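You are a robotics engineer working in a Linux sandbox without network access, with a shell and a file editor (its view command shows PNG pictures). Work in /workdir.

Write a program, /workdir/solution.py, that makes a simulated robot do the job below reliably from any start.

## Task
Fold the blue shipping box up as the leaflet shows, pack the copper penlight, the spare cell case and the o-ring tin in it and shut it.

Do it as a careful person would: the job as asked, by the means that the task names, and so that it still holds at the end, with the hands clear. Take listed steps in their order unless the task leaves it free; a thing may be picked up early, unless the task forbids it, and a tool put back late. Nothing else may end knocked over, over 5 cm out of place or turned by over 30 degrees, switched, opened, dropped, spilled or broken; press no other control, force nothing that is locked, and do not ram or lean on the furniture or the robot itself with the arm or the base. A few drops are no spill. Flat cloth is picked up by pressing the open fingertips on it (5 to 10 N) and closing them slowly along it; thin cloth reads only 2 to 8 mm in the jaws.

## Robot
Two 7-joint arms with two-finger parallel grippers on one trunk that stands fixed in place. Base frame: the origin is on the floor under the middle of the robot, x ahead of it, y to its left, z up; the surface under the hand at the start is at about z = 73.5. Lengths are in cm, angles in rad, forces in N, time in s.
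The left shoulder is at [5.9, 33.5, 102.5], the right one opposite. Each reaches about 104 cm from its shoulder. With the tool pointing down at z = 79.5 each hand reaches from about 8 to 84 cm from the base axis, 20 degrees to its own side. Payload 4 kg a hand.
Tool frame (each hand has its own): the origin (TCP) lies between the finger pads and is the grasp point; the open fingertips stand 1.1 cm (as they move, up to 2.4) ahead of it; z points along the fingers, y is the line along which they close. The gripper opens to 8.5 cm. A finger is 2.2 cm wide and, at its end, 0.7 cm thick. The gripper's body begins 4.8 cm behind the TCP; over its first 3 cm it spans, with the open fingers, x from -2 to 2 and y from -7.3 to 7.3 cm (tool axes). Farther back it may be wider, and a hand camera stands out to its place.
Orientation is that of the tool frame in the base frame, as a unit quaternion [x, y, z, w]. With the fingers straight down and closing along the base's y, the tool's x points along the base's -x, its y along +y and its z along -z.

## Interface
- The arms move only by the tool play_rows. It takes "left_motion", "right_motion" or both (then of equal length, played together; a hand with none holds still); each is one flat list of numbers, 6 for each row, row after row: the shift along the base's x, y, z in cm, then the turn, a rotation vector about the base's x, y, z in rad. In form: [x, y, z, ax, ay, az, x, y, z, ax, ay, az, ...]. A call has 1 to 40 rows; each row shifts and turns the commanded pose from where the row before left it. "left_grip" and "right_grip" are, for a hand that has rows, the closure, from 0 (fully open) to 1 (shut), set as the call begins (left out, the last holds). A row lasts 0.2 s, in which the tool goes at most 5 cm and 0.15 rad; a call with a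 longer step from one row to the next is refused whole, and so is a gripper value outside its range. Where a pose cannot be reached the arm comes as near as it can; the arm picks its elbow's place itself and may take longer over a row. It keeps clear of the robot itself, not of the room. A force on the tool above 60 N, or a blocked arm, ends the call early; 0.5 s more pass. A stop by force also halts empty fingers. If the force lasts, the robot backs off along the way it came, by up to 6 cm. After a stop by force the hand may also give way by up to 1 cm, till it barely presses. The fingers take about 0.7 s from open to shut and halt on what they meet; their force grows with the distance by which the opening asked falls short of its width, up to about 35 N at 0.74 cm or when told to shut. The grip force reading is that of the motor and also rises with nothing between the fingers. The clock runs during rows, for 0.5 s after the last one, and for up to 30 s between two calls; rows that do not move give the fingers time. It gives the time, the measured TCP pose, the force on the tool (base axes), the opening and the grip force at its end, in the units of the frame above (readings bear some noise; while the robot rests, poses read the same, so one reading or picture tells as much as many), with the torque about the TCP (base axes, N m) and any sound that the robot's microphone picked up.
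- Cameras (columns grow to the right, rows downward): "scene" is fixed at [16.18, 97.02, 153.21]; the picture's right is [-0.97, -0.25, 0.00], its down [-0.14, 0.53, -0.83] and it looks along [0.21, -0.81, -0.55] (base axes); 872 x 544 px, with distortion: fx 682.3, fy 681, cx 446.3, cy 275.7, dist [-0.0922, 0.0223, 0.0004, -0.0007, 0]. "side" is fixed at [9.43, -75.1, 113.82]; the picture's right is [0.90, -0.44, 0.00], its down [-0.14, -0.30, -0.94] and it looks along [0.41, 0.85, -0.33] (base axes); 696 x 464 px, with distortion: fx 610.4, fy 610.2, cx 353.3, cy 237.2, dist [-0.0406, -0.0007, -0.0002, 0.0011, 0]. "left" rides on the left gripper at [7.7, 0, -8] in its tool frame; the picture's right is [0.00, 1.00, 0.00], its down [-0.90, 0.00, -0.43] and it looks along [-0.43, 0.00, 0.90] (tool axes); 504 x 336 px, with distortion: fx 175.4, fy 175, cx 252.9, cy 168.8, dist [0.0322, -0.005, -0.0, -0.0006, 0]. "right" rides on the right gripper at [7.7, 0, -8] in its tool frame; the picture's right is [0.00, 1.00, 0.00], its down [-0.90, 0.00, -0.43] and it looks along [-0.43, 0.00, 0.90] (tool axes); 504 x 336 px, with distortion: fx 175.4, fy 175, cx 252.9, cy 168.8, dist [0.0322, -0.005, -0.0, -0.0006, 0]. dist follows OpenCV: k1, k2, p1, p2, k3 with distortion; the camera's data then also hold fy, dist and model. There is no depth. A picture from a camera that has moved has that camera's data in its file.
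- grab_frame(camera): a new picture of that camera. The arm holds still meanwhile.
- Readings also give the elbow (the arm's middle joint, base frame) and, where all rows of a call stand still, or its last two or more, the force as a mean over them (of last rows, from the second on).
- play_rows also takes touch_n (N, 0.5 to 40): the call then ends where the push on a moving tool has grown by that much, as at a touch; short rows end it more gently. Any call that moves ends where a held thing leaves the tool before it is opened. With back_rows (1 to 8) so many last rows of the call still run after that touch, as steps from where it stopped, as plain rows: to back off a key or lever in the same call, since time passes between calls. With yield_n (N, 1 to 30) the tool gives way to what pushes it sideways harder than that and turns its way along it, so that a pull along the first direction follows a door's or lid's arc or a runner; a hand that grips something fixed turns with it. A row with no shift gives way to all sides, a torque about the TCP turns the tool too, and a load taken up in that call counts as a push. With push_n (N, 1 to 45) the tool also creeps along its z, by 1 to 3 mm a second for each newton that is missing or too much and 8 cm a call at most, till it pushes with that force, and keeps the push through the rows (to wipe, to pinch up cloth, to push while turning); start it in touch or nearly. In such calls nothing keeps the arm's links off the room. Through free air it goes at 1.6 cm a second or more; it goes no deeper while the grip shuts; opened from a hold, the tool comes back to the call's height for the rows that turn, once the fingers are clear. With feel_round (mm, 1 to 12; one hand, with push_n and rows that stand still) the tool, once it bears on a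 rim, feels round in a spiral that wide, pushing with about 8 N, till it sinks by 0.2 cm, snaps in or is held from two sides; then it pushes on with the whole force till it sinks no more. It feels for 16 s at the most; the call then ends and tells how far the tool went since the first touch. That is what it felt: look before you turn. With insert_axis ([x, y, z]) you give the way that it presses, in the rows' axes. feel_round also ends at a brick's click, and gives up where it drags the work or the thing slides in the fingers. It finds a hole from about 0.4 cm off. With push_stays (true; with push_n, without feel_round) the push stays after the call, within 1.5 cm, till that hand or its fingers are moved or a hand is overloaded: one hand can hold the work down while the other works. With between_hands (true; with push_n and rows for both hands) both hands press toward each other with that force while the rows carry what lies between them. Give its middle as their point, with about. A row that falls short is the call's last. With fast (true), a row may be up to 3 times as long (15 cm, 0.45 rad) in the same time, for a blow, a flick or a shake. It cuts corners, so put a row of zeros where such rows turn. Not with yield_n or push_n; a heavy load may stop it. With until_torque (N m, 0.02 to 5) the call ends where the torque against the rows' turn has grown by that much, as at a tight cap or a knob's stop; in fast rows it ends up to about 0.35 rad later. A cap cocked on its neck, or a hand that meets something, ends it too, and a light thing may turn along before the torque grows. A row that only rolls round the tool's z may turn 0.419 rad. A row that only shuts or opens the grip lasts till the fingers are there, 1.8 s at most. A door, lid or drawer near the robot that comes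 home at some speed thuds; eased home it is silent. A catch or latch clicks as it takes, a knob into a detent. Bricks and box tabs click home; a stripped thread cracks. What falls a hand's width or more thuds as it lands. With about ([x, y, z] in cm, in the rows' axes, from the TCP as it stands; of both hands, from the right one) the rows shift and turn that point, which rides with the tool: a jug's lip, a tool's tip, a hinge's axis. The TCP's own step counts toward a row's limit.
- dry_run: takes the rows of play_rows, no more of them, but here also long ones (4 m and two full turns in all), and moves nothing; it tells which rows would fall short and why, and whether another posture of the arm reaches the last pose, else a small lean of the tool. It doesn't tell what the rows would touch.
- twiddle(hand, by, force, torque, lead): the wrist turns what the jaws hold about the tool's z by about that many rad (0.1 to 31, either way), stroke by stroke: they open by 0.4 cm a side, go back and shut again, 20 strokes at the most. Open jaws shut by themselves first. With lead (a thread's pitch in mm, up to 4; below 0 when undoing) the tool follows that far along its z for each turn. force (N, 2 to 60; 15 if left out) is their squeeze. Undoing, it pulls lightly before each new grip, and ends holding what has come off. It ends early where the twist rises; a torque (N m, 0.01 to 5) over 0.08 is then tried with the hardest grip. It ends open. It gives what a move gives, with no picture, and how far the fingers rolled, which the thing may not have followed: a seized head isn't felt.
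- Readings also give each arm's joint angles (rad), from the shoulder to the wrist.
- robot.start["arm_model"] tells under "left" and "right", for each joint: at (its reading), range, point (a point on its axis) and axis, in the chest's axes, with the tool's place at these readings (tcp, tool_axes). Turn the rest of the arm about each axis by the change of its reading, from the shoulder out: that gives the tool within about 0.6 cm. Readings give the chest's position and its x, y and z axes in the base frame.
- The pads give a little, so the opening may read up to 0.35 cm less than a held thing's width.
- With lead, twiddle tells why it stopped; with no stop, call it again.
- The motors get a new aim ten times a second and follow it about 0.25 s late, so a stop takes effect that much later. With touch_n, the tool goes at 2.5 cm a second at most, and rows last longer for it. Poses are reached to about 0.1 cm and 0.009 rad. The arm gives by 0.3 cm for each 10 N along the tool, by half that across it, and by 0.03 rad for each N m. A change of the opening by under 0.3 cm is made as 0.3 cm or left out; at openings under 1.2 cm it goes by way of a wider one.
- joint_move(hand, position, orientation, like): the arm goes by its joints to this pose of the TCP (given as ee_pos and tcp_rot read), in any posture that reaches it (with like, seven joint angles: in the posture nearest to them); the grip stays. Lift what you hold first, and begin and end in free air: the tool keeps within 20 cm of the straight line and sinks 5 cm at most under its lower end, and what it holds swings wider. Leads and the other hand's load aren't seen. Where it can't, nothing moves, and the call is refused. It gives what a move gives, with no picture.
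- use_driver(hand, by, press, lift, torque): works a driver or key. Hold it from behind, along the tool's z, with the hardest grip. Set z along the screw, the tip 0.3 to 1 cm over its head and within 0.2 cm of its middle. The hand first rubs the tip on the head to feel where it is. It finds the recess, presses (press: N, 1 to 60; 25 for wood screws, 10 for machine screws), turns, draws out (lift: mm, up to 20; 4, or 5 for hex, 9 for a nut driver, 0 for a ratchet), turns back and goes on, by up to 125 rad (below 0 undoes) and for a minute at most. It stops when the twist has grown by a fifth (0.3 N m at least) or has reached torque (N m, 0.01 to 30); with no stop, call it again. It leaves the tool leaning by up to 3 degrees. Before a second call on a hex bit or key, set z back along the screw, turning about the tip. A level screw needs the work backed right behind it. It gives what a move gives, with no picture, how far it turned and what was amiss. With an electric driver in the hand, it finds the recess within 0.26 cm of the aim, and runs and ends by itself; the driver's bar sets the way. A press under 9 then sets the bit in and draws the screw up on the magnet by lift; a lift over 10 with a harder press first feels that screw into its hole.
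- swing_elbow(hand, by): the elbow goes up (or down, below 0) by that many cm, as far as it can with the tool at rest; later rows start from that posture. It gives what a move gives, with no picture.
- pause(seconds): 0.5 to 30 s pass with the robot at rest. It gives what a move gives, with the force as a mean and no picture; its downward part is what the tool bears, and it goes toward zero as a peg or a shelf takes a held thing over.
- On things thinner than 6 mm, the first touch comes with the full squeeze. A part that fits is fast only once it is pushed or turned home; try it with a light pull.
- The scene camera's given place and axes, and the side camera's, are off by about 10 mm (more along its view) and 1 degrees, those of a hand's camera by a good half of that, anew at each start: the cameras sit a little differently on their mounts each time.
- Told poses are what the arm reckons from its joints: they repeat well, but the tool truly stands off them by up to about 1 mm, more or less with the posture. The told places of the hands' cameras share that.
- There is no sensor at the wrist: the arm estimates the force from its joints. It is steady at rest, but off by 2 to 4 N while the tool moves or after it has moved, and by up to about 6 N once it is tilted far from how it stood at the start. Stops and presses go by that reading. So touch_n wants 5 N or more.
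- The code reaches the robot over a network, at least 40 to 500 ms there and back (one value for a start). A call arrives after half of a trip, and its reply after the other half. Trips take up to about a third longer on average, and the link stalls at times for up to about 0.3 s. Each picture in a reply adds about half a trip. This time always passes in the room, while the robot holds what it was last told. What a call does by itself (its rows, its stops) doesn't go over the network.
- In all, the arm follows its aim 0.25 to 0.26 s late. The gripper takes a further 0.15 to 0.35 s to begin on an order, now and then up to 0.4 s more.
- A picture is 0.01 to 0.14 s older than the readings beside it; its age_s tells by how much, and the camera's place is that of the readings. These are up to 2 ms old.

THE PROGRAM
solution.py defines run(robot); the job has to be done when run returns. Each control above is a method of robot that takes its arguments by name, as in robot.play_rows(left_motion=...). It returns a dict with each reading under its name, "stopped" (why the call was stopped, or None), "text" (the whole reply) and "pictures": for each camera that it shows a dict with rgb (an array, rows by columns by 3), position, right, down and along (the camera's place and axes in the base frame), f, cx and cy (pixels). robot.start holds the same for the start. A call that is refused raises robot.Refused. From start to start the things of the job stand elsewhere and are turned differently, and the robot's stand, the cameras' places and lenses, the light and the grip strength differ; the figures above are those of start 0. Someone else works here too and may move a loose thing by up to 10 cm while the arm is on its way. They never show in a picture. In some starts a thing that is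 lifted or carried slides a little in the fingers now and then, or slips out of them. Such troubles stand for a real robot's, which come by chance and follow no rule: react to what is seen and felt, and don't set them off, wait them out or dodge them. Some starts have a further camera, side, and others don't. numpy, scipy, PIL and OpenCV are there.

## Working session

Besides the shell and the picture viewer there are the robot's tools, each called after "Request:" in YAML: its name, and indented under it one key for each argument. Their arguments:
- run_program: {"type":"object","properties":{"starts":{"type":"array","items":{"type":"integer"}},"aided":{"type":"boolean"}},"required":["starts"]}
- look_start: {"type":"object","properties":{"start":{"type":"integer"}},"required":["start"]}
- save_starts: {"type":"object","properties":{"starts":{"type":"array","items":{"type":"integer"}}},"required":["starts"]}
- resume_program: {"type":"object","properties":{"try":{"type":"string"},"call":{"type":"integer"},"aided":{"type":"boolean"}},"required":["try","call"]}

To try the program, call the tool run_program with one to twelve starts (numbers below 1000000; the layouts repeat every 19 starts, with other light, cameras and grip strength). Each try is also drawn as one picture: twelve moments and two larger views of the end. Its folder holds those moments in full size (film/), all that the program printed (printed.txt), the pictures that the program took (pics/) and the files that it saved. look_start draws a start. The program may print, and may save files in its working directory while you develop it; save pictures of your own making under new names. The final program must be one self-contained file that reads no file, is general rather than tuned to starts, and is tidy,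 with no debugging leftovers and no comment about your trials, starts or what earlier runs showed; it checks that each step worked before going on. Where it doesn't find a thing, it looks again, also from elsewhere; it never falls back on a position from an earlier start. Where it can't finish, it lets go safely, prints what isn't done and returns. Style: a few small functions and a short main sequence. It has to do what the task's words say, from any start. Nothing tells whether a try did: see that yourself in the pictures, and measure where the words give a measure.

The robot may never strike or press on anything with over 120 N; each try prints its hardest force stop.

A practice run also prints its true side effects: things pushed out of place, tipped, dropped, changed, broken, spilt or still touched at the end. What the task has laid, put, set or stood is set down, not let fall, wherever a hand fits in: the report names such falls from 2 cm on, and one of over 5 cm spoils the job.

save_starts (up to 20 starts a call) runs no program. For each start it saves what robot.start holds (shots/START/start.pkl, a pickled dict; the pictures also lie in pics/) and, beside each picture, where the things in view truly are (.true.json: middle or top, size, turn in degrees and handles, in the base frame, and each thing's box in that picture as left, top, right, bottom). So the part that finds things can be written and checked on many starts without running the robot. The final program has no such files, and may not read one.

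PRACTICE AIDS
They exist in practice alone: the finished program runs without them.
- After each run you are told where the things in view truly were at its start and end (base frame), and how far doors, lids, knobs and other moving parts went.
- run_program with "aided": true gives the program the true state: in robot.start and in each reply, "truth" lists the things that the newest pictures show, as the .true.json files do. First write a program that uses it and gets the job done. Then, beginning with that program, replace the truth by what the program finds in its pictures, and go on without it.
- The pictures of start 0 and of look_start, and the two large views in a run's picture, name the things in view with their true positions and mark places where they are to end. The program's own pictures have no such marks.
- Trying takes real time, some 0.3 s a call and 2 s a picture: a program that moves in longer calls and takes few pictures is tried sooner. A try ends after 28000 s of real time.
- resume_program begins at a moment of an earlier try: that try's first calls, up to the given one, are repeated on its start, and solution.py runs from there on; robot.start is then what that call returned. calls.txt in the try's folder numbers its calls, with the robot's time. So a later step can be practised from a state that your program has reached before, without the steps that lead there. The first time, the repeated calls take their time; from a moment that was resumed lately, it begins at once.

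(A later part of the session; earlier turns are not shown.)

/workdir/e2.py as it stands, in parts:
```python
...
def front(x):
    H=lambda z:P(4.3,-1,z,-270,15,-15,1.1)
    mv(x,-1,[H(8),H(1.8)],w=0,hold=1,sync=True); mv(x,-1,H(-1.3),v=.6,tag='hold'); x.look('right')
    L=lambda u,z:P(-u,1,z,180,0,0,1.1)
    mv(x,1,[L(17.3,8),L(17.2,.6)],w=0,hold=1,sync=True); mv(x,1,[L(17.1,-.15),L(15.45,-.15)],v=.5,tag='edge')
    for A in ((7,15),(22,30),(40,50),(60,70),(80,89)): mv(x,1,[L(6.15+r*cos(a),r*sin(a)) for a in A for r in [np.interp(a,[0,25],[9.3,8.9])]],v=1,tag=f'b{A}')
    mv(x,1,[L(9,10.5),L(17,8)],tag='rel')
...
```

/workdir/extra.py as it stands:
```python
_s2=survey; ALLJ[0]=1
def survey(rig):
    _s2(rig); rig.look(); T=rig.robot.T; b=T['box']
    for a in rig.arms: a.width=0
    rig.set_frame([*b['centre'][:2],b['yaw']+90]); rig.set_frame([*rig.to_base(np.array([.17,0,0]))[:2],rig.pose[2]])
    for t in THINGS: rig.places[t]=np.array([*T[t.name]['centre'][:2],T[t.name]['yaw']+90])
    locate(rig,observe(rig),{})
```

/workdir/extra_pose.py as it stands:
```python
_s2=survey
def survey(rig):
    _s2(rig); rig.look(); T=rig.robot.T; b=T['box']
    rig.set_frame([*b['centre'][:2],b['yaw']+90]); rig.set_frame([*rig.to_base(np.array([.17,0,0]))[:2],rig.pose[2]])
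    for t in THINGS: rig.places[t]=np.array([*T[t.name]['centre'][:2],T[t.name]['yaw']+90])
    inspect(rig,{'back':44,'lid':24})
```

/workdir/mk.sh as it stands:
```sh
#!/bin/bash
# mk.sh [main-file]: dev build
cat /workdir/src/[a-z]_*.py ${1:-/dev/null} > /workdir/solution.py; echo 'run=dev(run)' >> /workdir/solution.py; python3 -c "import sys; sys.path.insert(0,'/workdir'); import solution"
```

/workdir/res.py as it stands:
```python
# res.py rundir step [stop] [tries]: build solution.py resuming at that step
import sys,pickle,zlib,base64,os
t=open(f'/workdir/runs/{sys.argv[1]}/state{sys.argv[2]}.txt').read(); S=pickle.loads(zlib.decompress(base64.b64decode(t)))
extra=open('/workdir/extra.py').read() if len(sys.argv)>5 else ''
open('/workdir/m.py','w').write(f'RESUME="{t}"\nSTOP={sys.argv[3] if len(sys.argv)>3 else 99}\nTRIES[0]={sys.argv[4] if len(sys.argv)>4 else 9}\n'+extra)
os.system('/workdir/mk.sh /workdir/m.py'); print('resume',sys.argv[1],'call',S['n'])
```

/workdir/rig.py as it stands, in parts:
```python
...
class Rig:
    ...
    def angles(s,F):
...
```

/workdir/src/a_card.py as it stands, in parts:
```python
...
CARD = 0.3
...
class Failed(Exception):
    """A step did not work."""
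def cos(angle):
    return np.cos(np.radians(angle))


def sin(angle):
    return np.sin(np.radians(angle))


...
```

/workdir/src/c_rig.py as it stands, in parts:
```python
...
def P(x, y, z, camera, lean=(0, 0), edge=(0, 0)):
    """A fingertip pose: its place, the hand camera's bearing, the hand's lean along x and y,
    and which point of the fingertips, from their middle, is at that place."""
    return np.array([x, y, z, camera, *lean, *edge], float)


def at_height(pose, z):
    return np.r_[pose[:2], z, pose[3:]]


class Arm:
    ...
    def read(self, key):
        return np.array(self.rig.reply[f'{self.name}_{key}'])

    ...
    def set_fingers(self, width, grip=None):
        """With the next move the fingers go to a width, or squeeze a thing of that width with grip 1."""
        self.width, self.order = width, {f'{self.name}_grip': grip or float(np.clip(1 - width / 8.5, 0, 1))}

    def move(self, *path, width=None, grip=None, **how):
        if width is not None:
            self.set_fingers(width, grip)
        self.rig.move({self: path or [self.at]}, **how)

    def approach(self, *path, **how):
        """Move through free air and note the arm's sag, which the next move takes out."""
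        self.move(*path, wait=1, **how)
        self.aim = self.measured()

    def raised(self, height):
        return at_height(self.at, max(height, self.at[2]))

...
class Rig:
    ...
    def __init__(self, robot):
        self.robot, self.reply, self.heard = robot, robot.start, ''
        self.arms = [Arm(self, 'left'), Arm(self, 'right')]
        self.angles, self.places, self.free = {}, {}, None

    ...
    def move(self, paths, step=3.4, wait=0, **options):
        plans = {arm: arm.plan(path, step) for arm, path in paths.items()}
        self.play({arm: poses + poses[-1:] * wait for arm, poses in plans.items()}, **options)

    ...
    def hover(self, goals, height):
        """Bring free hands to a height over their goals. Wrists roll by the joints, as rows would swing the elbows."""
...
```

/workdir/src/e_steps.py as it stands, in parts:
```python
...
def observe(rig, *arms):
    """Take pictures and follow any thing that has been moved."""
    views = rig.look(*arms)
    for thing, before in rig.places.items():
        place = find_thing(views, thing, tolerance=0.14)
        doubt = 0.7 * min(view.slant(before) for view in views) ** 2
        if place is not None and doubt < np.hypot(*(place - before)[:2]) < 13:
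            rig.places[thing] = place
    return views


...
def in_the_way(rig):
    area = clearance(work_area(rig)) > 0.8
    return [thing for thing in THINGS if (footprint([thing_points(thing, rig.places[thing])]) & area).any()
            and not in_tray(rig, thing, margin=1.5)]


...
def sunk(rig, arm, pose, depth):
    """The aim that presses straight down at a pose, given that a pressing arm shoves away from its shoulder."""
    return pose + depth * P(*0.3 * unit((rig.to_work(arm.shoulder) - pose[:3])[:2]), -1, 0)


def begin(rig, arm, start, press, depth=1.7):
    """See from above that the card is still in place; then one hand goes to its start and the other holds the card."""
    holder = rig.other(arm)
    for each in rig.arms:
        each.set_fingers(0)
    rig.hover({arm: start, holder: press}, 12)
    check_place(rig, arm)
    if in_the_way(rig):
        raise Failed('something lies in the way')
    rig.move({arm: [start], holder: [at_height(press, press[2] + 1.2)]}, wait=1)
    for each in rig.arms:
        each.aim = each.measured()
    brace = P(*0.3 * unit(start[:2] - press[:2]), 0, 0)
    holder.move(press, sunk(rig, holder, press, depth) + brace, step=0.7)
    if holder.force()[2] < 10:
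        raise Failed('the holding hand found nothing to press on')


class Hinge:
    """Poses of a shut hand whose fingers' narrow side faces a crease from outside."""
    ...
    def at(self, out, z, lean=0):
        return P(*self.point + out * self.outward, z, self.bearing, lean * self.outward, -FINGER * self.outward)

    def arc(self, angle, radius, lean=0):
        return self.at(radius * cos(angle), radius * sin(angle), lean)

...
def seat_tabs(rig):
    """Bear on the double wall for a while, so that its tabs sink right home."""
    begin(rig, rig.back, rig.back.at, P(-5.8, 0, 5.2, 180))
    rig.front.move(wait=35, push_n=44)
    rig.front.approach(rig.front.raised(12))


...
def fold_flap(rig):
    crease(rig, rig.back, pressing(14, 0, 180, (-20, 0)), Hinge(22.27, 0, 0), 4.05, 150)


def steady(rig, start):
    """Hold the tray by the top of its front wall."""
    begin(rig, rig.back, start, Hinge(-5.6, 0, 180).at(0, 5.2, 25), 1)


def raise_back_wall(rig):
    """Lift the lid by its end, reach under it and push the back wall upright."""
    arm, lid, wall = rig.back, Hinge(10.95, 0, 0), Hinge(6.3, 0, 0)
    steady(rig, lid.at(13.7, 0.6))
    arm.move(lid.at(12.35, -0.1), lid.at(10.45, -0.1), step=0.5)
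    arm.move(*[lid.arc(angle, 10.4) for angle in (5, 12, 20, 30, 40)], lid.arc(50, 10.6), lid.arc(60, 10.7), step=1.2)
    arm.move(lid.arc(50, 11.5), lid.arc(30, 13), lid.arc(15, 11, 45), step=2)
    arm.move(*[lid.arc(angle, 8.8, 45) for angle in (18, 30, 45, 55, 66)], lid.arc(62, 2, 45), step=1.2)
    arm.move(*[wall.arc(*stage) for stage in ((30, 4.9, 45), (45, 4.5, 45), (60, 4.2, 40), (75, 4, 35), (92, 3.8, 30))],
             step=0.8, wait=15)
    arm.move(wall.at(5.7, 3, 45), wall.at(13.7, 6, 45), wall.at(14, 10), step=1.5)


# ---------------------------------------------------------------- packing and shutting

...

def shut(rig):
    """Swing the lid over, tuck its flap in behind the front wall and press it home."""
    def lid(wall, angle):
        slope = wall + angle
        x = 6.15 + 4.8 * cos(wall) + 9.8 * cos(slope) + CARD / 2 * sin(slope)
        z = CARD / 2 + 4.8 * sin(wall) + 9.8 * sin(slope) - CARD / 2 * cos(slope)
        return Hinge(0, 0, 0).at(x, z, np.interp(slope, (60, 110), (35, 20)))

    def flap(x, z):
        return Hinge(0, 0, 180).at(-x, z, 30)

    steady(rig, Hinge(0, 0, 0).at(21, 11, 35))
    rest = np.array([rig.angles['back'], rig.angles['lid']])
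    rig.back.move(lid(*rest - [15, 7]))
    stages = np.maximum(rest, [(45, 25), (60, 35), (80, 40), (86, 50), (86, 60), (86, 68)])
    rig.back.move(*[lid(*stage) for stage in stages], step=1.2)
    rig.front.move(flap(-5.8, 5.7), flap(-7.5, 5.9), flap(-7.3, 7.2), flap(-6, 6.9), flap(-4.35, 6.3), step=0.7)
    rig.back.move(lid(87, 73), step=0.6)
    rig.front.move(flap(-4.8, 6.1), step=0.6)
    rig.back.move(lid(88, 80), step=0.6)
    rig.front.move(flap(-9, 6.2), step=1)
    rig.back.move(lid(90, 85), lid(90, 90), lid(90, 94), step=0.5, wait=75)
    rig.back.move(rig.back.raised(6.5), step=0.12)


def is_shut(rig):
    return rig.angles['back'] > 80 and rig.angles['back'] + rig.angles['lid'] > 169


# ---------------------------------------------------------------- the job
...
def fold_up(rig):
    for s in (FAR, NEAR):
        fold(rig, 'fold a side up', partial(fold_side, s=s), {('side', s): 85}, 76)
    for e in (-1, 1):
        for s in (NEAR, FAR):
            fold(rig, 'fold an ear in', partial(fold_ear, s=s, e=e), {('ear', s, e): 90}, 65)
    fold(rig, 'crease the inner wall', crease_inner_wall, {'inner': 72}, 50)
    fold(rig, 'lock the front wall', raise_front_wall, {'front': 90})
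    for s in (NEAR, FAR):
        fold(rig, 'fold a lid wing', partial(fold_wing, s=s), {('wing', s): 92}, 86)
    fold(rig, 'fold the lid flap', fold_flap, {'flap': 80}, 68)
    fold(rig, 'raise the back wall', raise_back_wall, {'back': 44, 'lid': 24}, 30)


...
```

```bash
cd /workdir && python3 - <<'E'
p='src/e_steps.py'; s=open(p).read()
def sub(a,b):
    global s
    assert s.count(a)==1,a
    s=s.replace(a,b)
a=s.index('def raise_back_wall'); b=s.index('# ---------------------------------------------------------------- packing')
s=s[:a]+'''def on_lid(wall, angle, radius, lean):
    """Touching the lid's outer face at a distance from its crease, with back wall and lid folded by their angles."""
    slope = wall + angle
    x = 4.8 * cos(wall) + radius * cos(slope) + CARD / 2 * sin(slope)
    z = 4.8 * sin(wall) + radius * sin(slope) + CARD / 2 * (1 - cos(slope))
    return Hinge(6.15, 0, 0).at(x, z, lean)


def raise_back_wall(rig):
    """Lift the lid by its end, reach under it and push beside its crease till the back wall is upright."""
    arm, lid = rig.back, Hinge(10.95, 0, 0)
    steady(rig, lid.at(13.7, 0.6))
    arm.move(lid.at(12.35, -0.1), lid.at(10.45, -0.1), step=0.5)
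    arm.move(*[lid.arc(angle, 10.4) for angle in (5, 12, 20, 30, 40)], lid.arc(50, 10.6), lid.arc(60, 10.7), step=1.2)
    arm.move(lid.arc(50, 11.5), lid.arc(30, 13), lid.arc(15, 11, 45), step=2)
    arm.move(*[lid.arc(angle, 8.8, 45) for angle in (18, 30, 45, 55, 66)], lid.arc(62, 2.7, 45), step=1.2)
    rise = [on_lid(wall, 34, 2, lean) for wall, lean in ((20, 45), (38, 45), (56, 45), (74, 38), (93, 30))]
    arm.move(*rise, step=0.8, wait=15)
    arm.move(*rise[:0:-1], lid.at(9, 6, 45), lid.at(9.3, 10), step=1.5)


'''+s[b:]
a=s.index('def shut(rig)'); b=s.index('def is_shut')
s=s[:a]+'''def shut(rig):
    """Swing the lid over, tuck its flap in behind the front wall and press it home."""
    def lid(wall, angle):
        return on_lid(wall, angle, 9.8, np.interp(wall + angle, (60, 110), (35, 20)))

    def flap(x, z):
        return Hinge(0, 0, 180).at(-x, z, 30)

    steady(rig, Hinge(0, 0, 0).at(21, 11, 35))
    rest = np.array([rig.angles['back'], rig.angles['lid']])
    sprung = rest[1] > 45
    if sprung:
        # The wings of a lid that has sprung open would catch on the ears, unless the back wall goes up first.
        rig.back.move(*[on_lid(wall, rest[1], 0.6, 40) for wall in np.linspace(rest[0] - 20, 88, 5)], step=1.2)
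        rest[0] = 86
    else:
        rig.back.move(lid(*rest - [15, 7]))
    stages = np.maximum(rest, [(45, 25), (60, 35), (80, 40), (86, 50), (86, 60), (86, 68)])
    rig.back.move(*[lid(*stage) for stage in stages], step=1.2)
    rig.front.move(flap(-5.8, 5.7), flap(-7.7, 5.9), flap(-7.6, 7.8), flap(-6, 7), flap(-4.35, 6.3), step=0.7)
    rig.back.move(lid(87, 73), step=0.6)
    rig.front.move(flap(-4.8, 6.1), step=0.6)
    rig.back.move(lid(88, 80), step=0.6)
    rig.front.move(flap(-9, 6.2), step=1)
    rig.back.move(lid(90, 85), lid(90, 90), lid(90, 94), step=0.5, wait=300 if sprung else 100)
    rig.back.move(rig.back.raised(6.5), step=0.12)


'''+s[b:]
sub('''Hinge(22.27, 0, 0), 4.05, 150)''','''Hinge(22.27, 0, 0), 4.05, 142)''')
sub('''{'flap': 80}, 68)''','''{'flap': 76}, 62)''')
sub('''    if in_the_way(rig):
        raise Failed('something lies in the way')''','''    # One slanted view can mislead, so it never stops the work twice running.
    rig.wary = bool(in_the_way(rig)) and not rig.wary
    if rig.wary:
        raise Failed('something lies in the way')''')
sub('''    begin(rig, rig.back, rig.back.at, P(-5.8, 0, 5.2, 180))
    rig.front.move(wait=35, push_n=44)
    rig.front.approach(rig.front.raised(12))''','''    arm, top = rig.front, P(-5.8, 0, 5.2, 180)
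    arm.set_fingers(0)
    rig.hover({arm: top}, 12)
    arm.approach(at_height(top, 6.4))
    arm.move(top, sunk(rig, arm, top, 1.7), step=0.7)
    arm.move(wait=35, push_n=44)
    arm.approach(arm.raised(12))''')
sub('''doubt = 0.7 * min''','''doubt = 2 * min''')
open(p,'w').write(s)
p='src/c_rig.py'; s=open(p).read()
sub("self.angles, self.places, self.free = {}, {}, None","self.angles, self.places, self.free, self.wary = {}, {}, None, False")
open(p,'w').write(s)
E
cp extra.py extra12.py; echo 'ALLJ[0]=0' >> extra.py; python3 res.py 073_start193 12 16 2 x
```

```text
resume 073_start193 call 232
```

Request:
resume_program:
  try: "073_start193"
  call: 232
  aided: true

```text
start 193: the program ran to its end; ended at 817 s after 109 calls; force stops 0; side effects: none; picture: runs/076_start193/film.png
truly, at the start (base frame, cm): blue shipping box middle [46.7, -9.8, 73.6], turned 77.0 degrees; copper penlight middle [43.6, 12.9, 74.5], turned -69.0 degrees; blue shipping box inside top [46.5, -9.7, 73.8], turned 77.0 degrees; spare cell case middle [52.5, -34.2, 74.4], turned -34.0 degrees; o-ring tin middle [29.0, -25.5, 74.4], turned -114.0 degrees; burnt board middle [50.5, -46.5, 74.9], turned -90.0 degrees; lamp thumb nut middle [41.5, -60.0, 82.3], turned -90.0 degrees; blue shipping box right back ear middle [41.0, 3.4, 73.6], turned to 0.0 degrees (shut 90.0, open 0.0); blue shipping box right lid wing middle [32.6, 4.2, 73.6], turned to 0.0 degrees (shut 90.0, open 0.0); ribbed parts rest middle [40.0, -46.5, 74.1], turned -90.0 degrees; blue shipping box back wall middle [38.3, -7.8, 73.6], turned to -0.0 degrees (shut 90.0, open 0.0); blue shipping box lid middle [30.5, -6.1, 73.6], turned to -0.0 degrees (shut 90.0, open 0.0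); blue shipping box right side middle [49.3, 1.5, 73.6], turned to 0.0 degrees (shut 90.0, open 0.0); blue shipping box left front ear middle [52.7, -23.0, 73.6], turned to -0.0 degrees (shut 90.0, open 0.0); blue shipping box lid flap middle [23.1, -4.4, 73.6], turned to 0.0 degrees (shut 90.0, open 0.0); front frame middle [41.5, -65.0, 81.1], turned -90.0 degrees
truly, at the end (base frame, cm): blue shipping box middle [40.6, -21.0, 73.6], turned -1.0 degrees; copper penlight middle [39.0, -17.1, 74.8], turned -97.0 degrees; blue shipping box inside top [40.6, -20.8, 73.8], turned -1.0 degrees; spare cell case middle [37.1, -22.0, 74.7], turned -91.0 degrees; o-ring tin middle [45.6, -21.3, 74.7], turned -90.0 degrees; blue shipping box wall top middle [40.5, -26.8, 78.5], turned to 89.0 degrees (shut 90.0, open 0.0); blue shipping box lid middle [40.6, -20.3, 78.4], turned to 92.7 degrees (shut 90.0, open 0.0); blue shipping box lid flap middle [40.6, -26.0, 76.5], turned to 86.9 degrees (shut 90.0, open 0.0); blue shipping box inner wall middle [40.5, -26.5, 76.1], turned to 90.2 degrees (shut 90.0, open 0.0); blue shipping box front wall middle [40.5, -27.2, 76.1], turned to 89.4 degrees (shut 90.0, open 0.0); blue shipping box right front ear middle [46.8, -26.9, 76.0], turned to 89.6 degrees (shut 90.0, open 0.0); blue shipping box right lid wing middle [49.3, -20.7, 76.7], turned to 92.2 degrees (shut 90.0, open 0.0); blue shipping box left lid wing middle [32.0, -20.4, 76.7], turned to 90.6 degrees (shut 90.0, open 0.0); blue shipping box left side middle [31.5, -20.9, 76.1], turned to 90.1 degrees (shut 90.0, open 0.0); blue shipping box right side middle [49.8, -21.1, 76.1], turned to 90.1 degrees (shut 90.0, open 0.0); blue shipping box back wall middle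 [40.7, -14.7, 76.1], turned to 87.4 degrees (shut 90.0, open 0.0)
truly, parts that move: blue shipping box right back ear turns from 90 (shut) to 0 (open) degrees: 0 at the start, 0 to 90 on the way, 89.6 at the end; blue shipping box right lid wing turns from 90 (shut) to 0 (open) degrees: 0 at the start, 0 to 92.2 on the way, 92.2 at the end; blue shipping box back wall turns from 90 (shut) to 0 (open) degrees: -0 at the start, -0.2 to 90.6 on the way, 87.4 at the end; blue shipping box lid turns from 90 (shut) to 0 (open) degrees: -0 at the start, -0 to 92.8 on the way, 92.7 at the end; blue shipping box right side turns from 90 (shut) to 0 (open) degrees: 0 at the start, 0 to 90.2 on the way, 90.1 at the end; blue shipping box left front ear turns from 90 (shut) to 0 (open) degrees: -0 at the start, -0 to -0 on the way, -0 at the end; blue shipping box lid flap turns from 90 (shut) to 0 (open) degrees: 0 at the start, 0 to 111.8 on the way, 86.9 at the end; blue shipping box wall top turns from 90 (shut) to 0 (open) degrees: 89.5 at the start, 89 to 89.5 on the way, 89 at the end
```

```bash
cd /workdir; sed 's/stopped in row \([0-9]*\).*measured one/\1/' runs/076_*/log.txt | sed -n '/== step 12/,/== step 13/p;/== step 16/,$p' | grep -v "look\|begin" | cut -c1-170 | head -50; cp extra_pose.py extra.py; python3 res.py 073_start193 16 16 2 x
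```

```text
== step 12 call 236 raise the back wall
[241] 587s raise_back_wall b:22.26,-0.05,0.01 F 13,0,7 w0.0 e9 (oth -2,-1,33) | FLAP=94
[242] 591s raise_back_wall b:16.66,-0.07,9.75 F 8,2,11 w0.0 e9 (oth -2,-1,31) | LID=59 FLAP=81
[243] 594s raise_back_wall b:21.57,-0.04,2.95 F -3,-1,1 w0.0 e34 (oth -3,-0,32) | LID=24
[244] 598s raise_back_wall b:12.24,-0.04,2.52 F 0,-2,0 w0.0 e31 (oth -3,-0,31) | BW=8 LID=42
[245] 604s raise_back_wall b:4.86,-0.08,6.79 F -0,-1,3 w0.0 e18 (oth -3,-1,29) | BW=89 LID=39 nEb=90 fEb=90
[246] 610s raise_back_wall b:20.33,-0.14,10.05 F -1,0,1 w0.0 e9 (oth -3,-1,29) | LID=27 nEb=87 fEb=88
[247] 612s stand_back b:24.84,0.03,20.01 F -1,-1,0 w0.0 e8 f:-5.26,-0.18,20.01 F -1,0,0 w0.0 e5 | 
[248] 617s inspect b:24.85,0.07,19.95 F -1,0,0 w0.0 e10 | 
[249] 623s inspect f:-5.26,-0.11,19.98 F -0,0,-0 w0.0 e4 | 
[250] 624s inspect b:24.89,0.17,26.03 F -2,0,0 w0.0 e9 f:-5.09,-0.13,26.02 F 1,1,-0 w0.0 e3 | 
   fit 40.40,-20.49,89.51 94,92,88,82,88,88,96,93,80,44,26 met 0.86
   err 0.09,-0.10 0.5 BW 44/89 LID 26/26
== step 13 call 252 pack the copper penlight
== step 16 call 318 shut the lid
[325] 760s shut b:17.01,-0.07,9.71 F -1,-1,1 w0.0 e24 (oth -1,-1,28) | 
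[326] 765s shut b:-2.19,-0.07,9.45 F 4,1,4 w0.0 e12 (oth -2,-1,28) | BW=90 LID=63 nEb=90 fEb=90
[327] 768s shut f:-4.44,0.03,6.31 F -2,-0,2 w0.0 e21 | LID=65 FLAP=108
[328] 769s shut b:-2.76,-0.10,8.45 F 2,0,3 w0.0 e12 | LID=69 FLAP=112
[329] 770s shut f:-4.83,0.03,6.13 F 0,-0,2 w0.0 e21 | FLAP=103
[330] 772s shut b:-3.17,-0.12,7.29 F 3,1,6 w0.0 e12 | LID=79
[331] 773s shut f:-9.09,0.04,6.23 F 2,-0,0 w0.0 e21 | FLAP=97
[332] 782s shut b:-3.77,-0.21,5.42 F 3,2,17 w0.0 e12 | LID=93 FLAP=87
[333] 790s shut b:-3.81,-0.23,5.42 F 2,2,16 w0.0 e12 | 
[334] 796s shut b:-3.83,-0.25,5.42 F 2,2,16 w0.0 e12 | 
[335] 801s shut b:-3.66,-0.12,6.46 F -2,-0,-2 w0.0 e12 | BW=87
[336] 804s stand_back b:24.85,0.00,20.05 F -1,0,-0 w0.0 e7 f:-5.21,-0.14,20.07 F -1,-0,-0 w0.0 e5 | 
[337] 809s inspect b:24.86,0.16,20.04 F -2,1,0 w0.0 e10 | 
[338] 815s inspect f:-5.21,-0.11,20.08 F -1,0,-0 w0.0 e4 | 
[339] 816s inspect b:24.87,0.19,25.95 F -0,-0,-0 w0.0 e9 f:-5.16,-0.23,26.03 F 0,1,-2 w0.0 e3 | 
   fit 40.64,-21.09,89.21 92,94,86,88,87,88,93,93,78,86,94 met 0.97
   err 0.09,0.04 -0.2 FLAP 78/87 BW 86/87 LID 94/93
resume 073_start193 call 314
```

Request:
resume_program:
  try: "073_start193"
  call: 314
  aided: true

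```text
start 193: the program ran to its end; ended at 940 s after 57 calls; force stops 0; side effects: none; picture: runs/077_start193/film.png
truly, at the start (base frame, cm): blue shipping box middle [46.7, -9.8, 73.6], turned 77.0 degrees; copper penlight middle [43.6, 12.9, 74.5], turned -69.0 degrees; blue shipping box inside top [46.5, -9.7, 73.8], turned 77.0 degrees; spare cell case middle [52.5, -34.2, 74.4], turned -34.0 degrees; o-ring tin middle [29.0, -25.5, 74.4], turned -114.0 degrees; burnt board middle [50.5, -46.5, 74.9], turned -90.0 degrees; lamp thumb nut middle [41.5, -60.0, 82.3], turned -90.0 degrees; blue shipping box right back ear middle [41.0, 3.4, 73.6], turned to 0.0 degrees (shut 90.0, open 0.0); blue shipping box right lid wing middle [32.6, 4.2, 73.6], turned to 0.0 degrees (shut 90.0, open 0.0); ribbed parts rest middle [40.0, -46.5, 74.1], turned -90.0 degrees; blue shipping box back wall middle [38.3, -7.8, 73.6], turned to -0.0 degrees (shut 90.0, open 0.0); blue shipping box lid middle [30.5, -6.1, 73.6], turned to -0.0 degrees (shut 90.0, open 0.0); blue shipping box right side middle [49.3, 1.5, 73.6], turned to 0.0 degrees (shut 90.0, open 0.0); blue shipping box left front ear middle [52.7, -23.0, 73.6], turned to -0.0 degrees (shut 90.0, open 0.0); blue shipping box lid flap middle [23.1, -4.4, 73.6], turned to 0.0 degrees (shut 90.0, open 0.0); front frame middle [41.5, -65.0, 81.1], turned -90.0 degrees
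truly, at the end (base frame, cm): blue shipping box middle [40.6, -20.9, 73.6], turned -1.0 degrees; copper penlight middle [39.0, -17.1, 74.8], turned -93.0 degrees; blue shipping box inside top [40.6, -20.7, 73.8], turned -1.0 degrees; spare cell case middle [37.1, -22.0, 74.7], turned -91.0 degrees; o-ring tin middle [45.6, -21.3, 74.7], turned -96.0 degrees; blue shipping box lid flap middle [40.7, -17.0, 87.7], turned to 86.6 degrees (shut 90.0, open 0.0); blue shipping box lid middle [40.8, -13.4, 82.8], turned to 56.0 degrees (shut 90.0, open 0.0); blue shipping box wall top middle [40.5, -26.8, 78.5], turned to 88.3 degrees (shut 90.0, open 0.0); blue shipping box left lid wing middle [32.0, -15.0, 82.5], turned to 89.7 degrees (shut 90.0, open 0.0); blue shipping box right lid wing middle [49.4, -15.3, 82.5], turned to 91.1 degrees (shut 90.0, open 0.0); blue shipping box inner wall middle [40.6, -26.4, 76.1], turned to 90.8 degrees (shut 90.0, open 0.0); blue shipping box front wall middle [40.5, -27.1, 76.1], turned to 89.4 degrees (shut 90.0, open 0.0); blue shipping box left front ear middle [34.3, -26.6, 76.1], turned to 89.6 degrees (shut 90.0, open 0.0); blue shipping box right front ear middle [46.8, -26.8, 76.1], turned to 89.6 degrees (shut 90.0, open 0.0); blue shipping box left side middle [31.5, -20.8, 76.1], turned to 89.9 degrees (shut 90.0, open 0.0); blue shipping box right side middle [49.8, -21.1, 76.1], turned to 89.9 degrees (shut 90.0, open 0.0)
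truly, parts that move: blue shipping box right back ear turns from 90 (shut) to 0 (open) degrees: 0 at the start, 0 to 90.1 on the way, 87.7 at the end; blue shipping box right lid wing turns from 90 (shut) to 0 (open) degrees: 0 at the start, 0 to 92.2 on the way, 91.1 at the end; blue shipping box back wall turns from 90 (shut) to 0 (open) degrees: -0 at the start, -0 to 90.6 on the way, 87 at the end; blue shipping box lid turns from 90 (shut) to 0 (open) degrees: -0 at the start, -0.6 to 92.9 on the way, 56 at the end; blue shipping box right side turns from 90 (shut) to 0 (open) degrees: 0 at the start, 0 to 90.1 on the way, 89.9 at the end; blue shipping box left front ear turns from 90 (shut) to 0 (open) degrees: -0 at the start, -0 to 89.6 on the way, 89.6 at the end; blue shipping box lid flap turns from 90 (shut) to 0 (open) degrees: 0 at the start, 0 to 112.2 on the way, 86.6 at the end; blue shipping box wall top turns from 90 (shut) to 0 (open) degrees: 89.1 at the start, 88.3 to 89.1 on the way, 88.3 at the end
```

```bash
cd /workdir; sed 's/stopped in row \([0-9]*\).*measured one/\1/' runs/077_*/log.txt | sed -n '/== step 16/,$p' | grep -v "look\|begin\|inspect" | cut -c1-170 | head -50
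```

```text
== step 16 call 320 shut the lid
[327] 759s shut b:20.18,0.06,4.33 F -1,-1,1 w0.0 e27 (oth -1,-1,27) | BW=38
[328] 765s shut b:-2.30,0.09,9.40 F 1,1,2 w0.0 e12 (oth -1,-1,27) | BW=90 LID=63 nEb=90 fEb=90
[329] 769s shut f:-4.41,-0.03,6.31 F -1,-1,1 w0.0 e21 | FLAP=110
[330] 770s shut b:-2.72,0.01,8.47 F 2,-0,3 w0.0 e12 | LID=69 FLAP=112
[331] 770s shut f:-4.86,0.00,6.19 F -0,-0,0 w0.0 e21 | FLAP=102
[332] 772s shut b:-3.21,0.01,7.35 F 3,0,5 w0.0 e12 | LID=78
[333] 774s shut f:-9.05,0.05,6.19 F 3,-0,-0 w0.0 e21 | FLAP=97
[334] 782s shut b:-3.78,-0.05,5.43 F 4,2,16 w0.0 e12 | LID=93 FLAP=88
[335] 791s shut b:-3.81,-0.07,5.43 F 3,2,15 w0.0 e12 | 
[336] 797s shut b:-3.84,-0.08,5.42 F 3,1,15 w0.0 e12 | 
[337] 801s shut b:-3.64,-0.03,6.63 F -2,-1,-2 w0.0 e12 | BW=87 LID=88 FLAP=91
[338] 804s stand_back b:24.80,0.19,20.09 F -2,0,-1 w0.0 e7 f:-5.19,-0.17,20.04 F -0,-0,0 w0.0 e5 | LID=56 FLAP=87 nEb=87 fEb=88
   fit 40.46,-20.91,89.31 94,90,88,88,88,88,93,94,85,49,57 met 0.87
   err 0.11,-0.04 -0.3 FLAP 78/87 BW 49/87 LID 57/56
[350] 841s shut b:5.95,0.01,5.41 F 2,0,0 w0.0 e24 (oth -2,-1,25) | BW=90 nEb=90 fEb=90
[351] 844s shut b:-2.25,0.01,9.29 F 1,-0,1 w0.0 e11 (oth -3,-1,25) | BW=84 LID=71
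[352] 848s shut f:-4.42,-0.02,6.36 F -2,-1,-0 w0.0 e21 | FLAP=102
[353] 849s shut b:-2.80,-0.09,8.42 F 1,0,3 w0.0 e11 | LID=76
[354] 850s shut f:-4.81,-0.01,6.14 F 1,-2,1 w0.0 e21 | FLAP=93
[355] 852s shut b:-3.25,-0.09,7.06 F -1,-0,3 w0.0 e11 | BW=87 LID=85
[356] 853s shut f:-9.02,0.02,6.26 F 2,-1,-0 w0.0 e21 | 
[357] 862s shut b:-3.80,-0.14,5.43 F 3,3,16 w0.0 e11 | BW=91 LID=93 FLAP=88
[358] 870s shut b:-3.82,-0.16,5.43 F 2,2,15 w0.0 e11 | 
[359] 879s shut b:-3.85,-0.18,5.43 F 1,2,15 w0.0 e11 | 
[360] 888s shut b:-3.88,-0.16,5.41 F 1,2,15 w0.0 e11 | 
[361] 896s shut b:-3.90,-0.17,5.41 F 0,2,15 w0.0 e11 | 
[362] 905s shut b:-3.91,-0.19,5.41 F 0,2,14 w0.0 e11 | 
[363] 914s shut b:-3.92,-0.20,5.41 F -0,1,14 w0.0 e11 | 
[364] 920s shut b:-3.92,-0.20,5.41 F -0,1,14 w0.0 e11 | 
[365] 924s shut b:-3.69,-0.05,6.53 F -1,-0,-2 w0.0 e11 | BW=87 LID=89 FLAP=90
[366] 928s stand_back b:24.84,0.08,20.07 F -1,1,1 w0.0 e6 f:-5.16,-0.17,20.02 F -1,0,0 w0.0 e6 | LID=56 FLAP=87 nEb=87 fEb=88
   fit 40.79,-21.02,88.89 92,93,88,88,88,88,91,86,85,49,58 met 0.96
   err 0.12,0.19 0.1 FLAP 78/87 BW 49/87 LID 58/56
END no more tries
```

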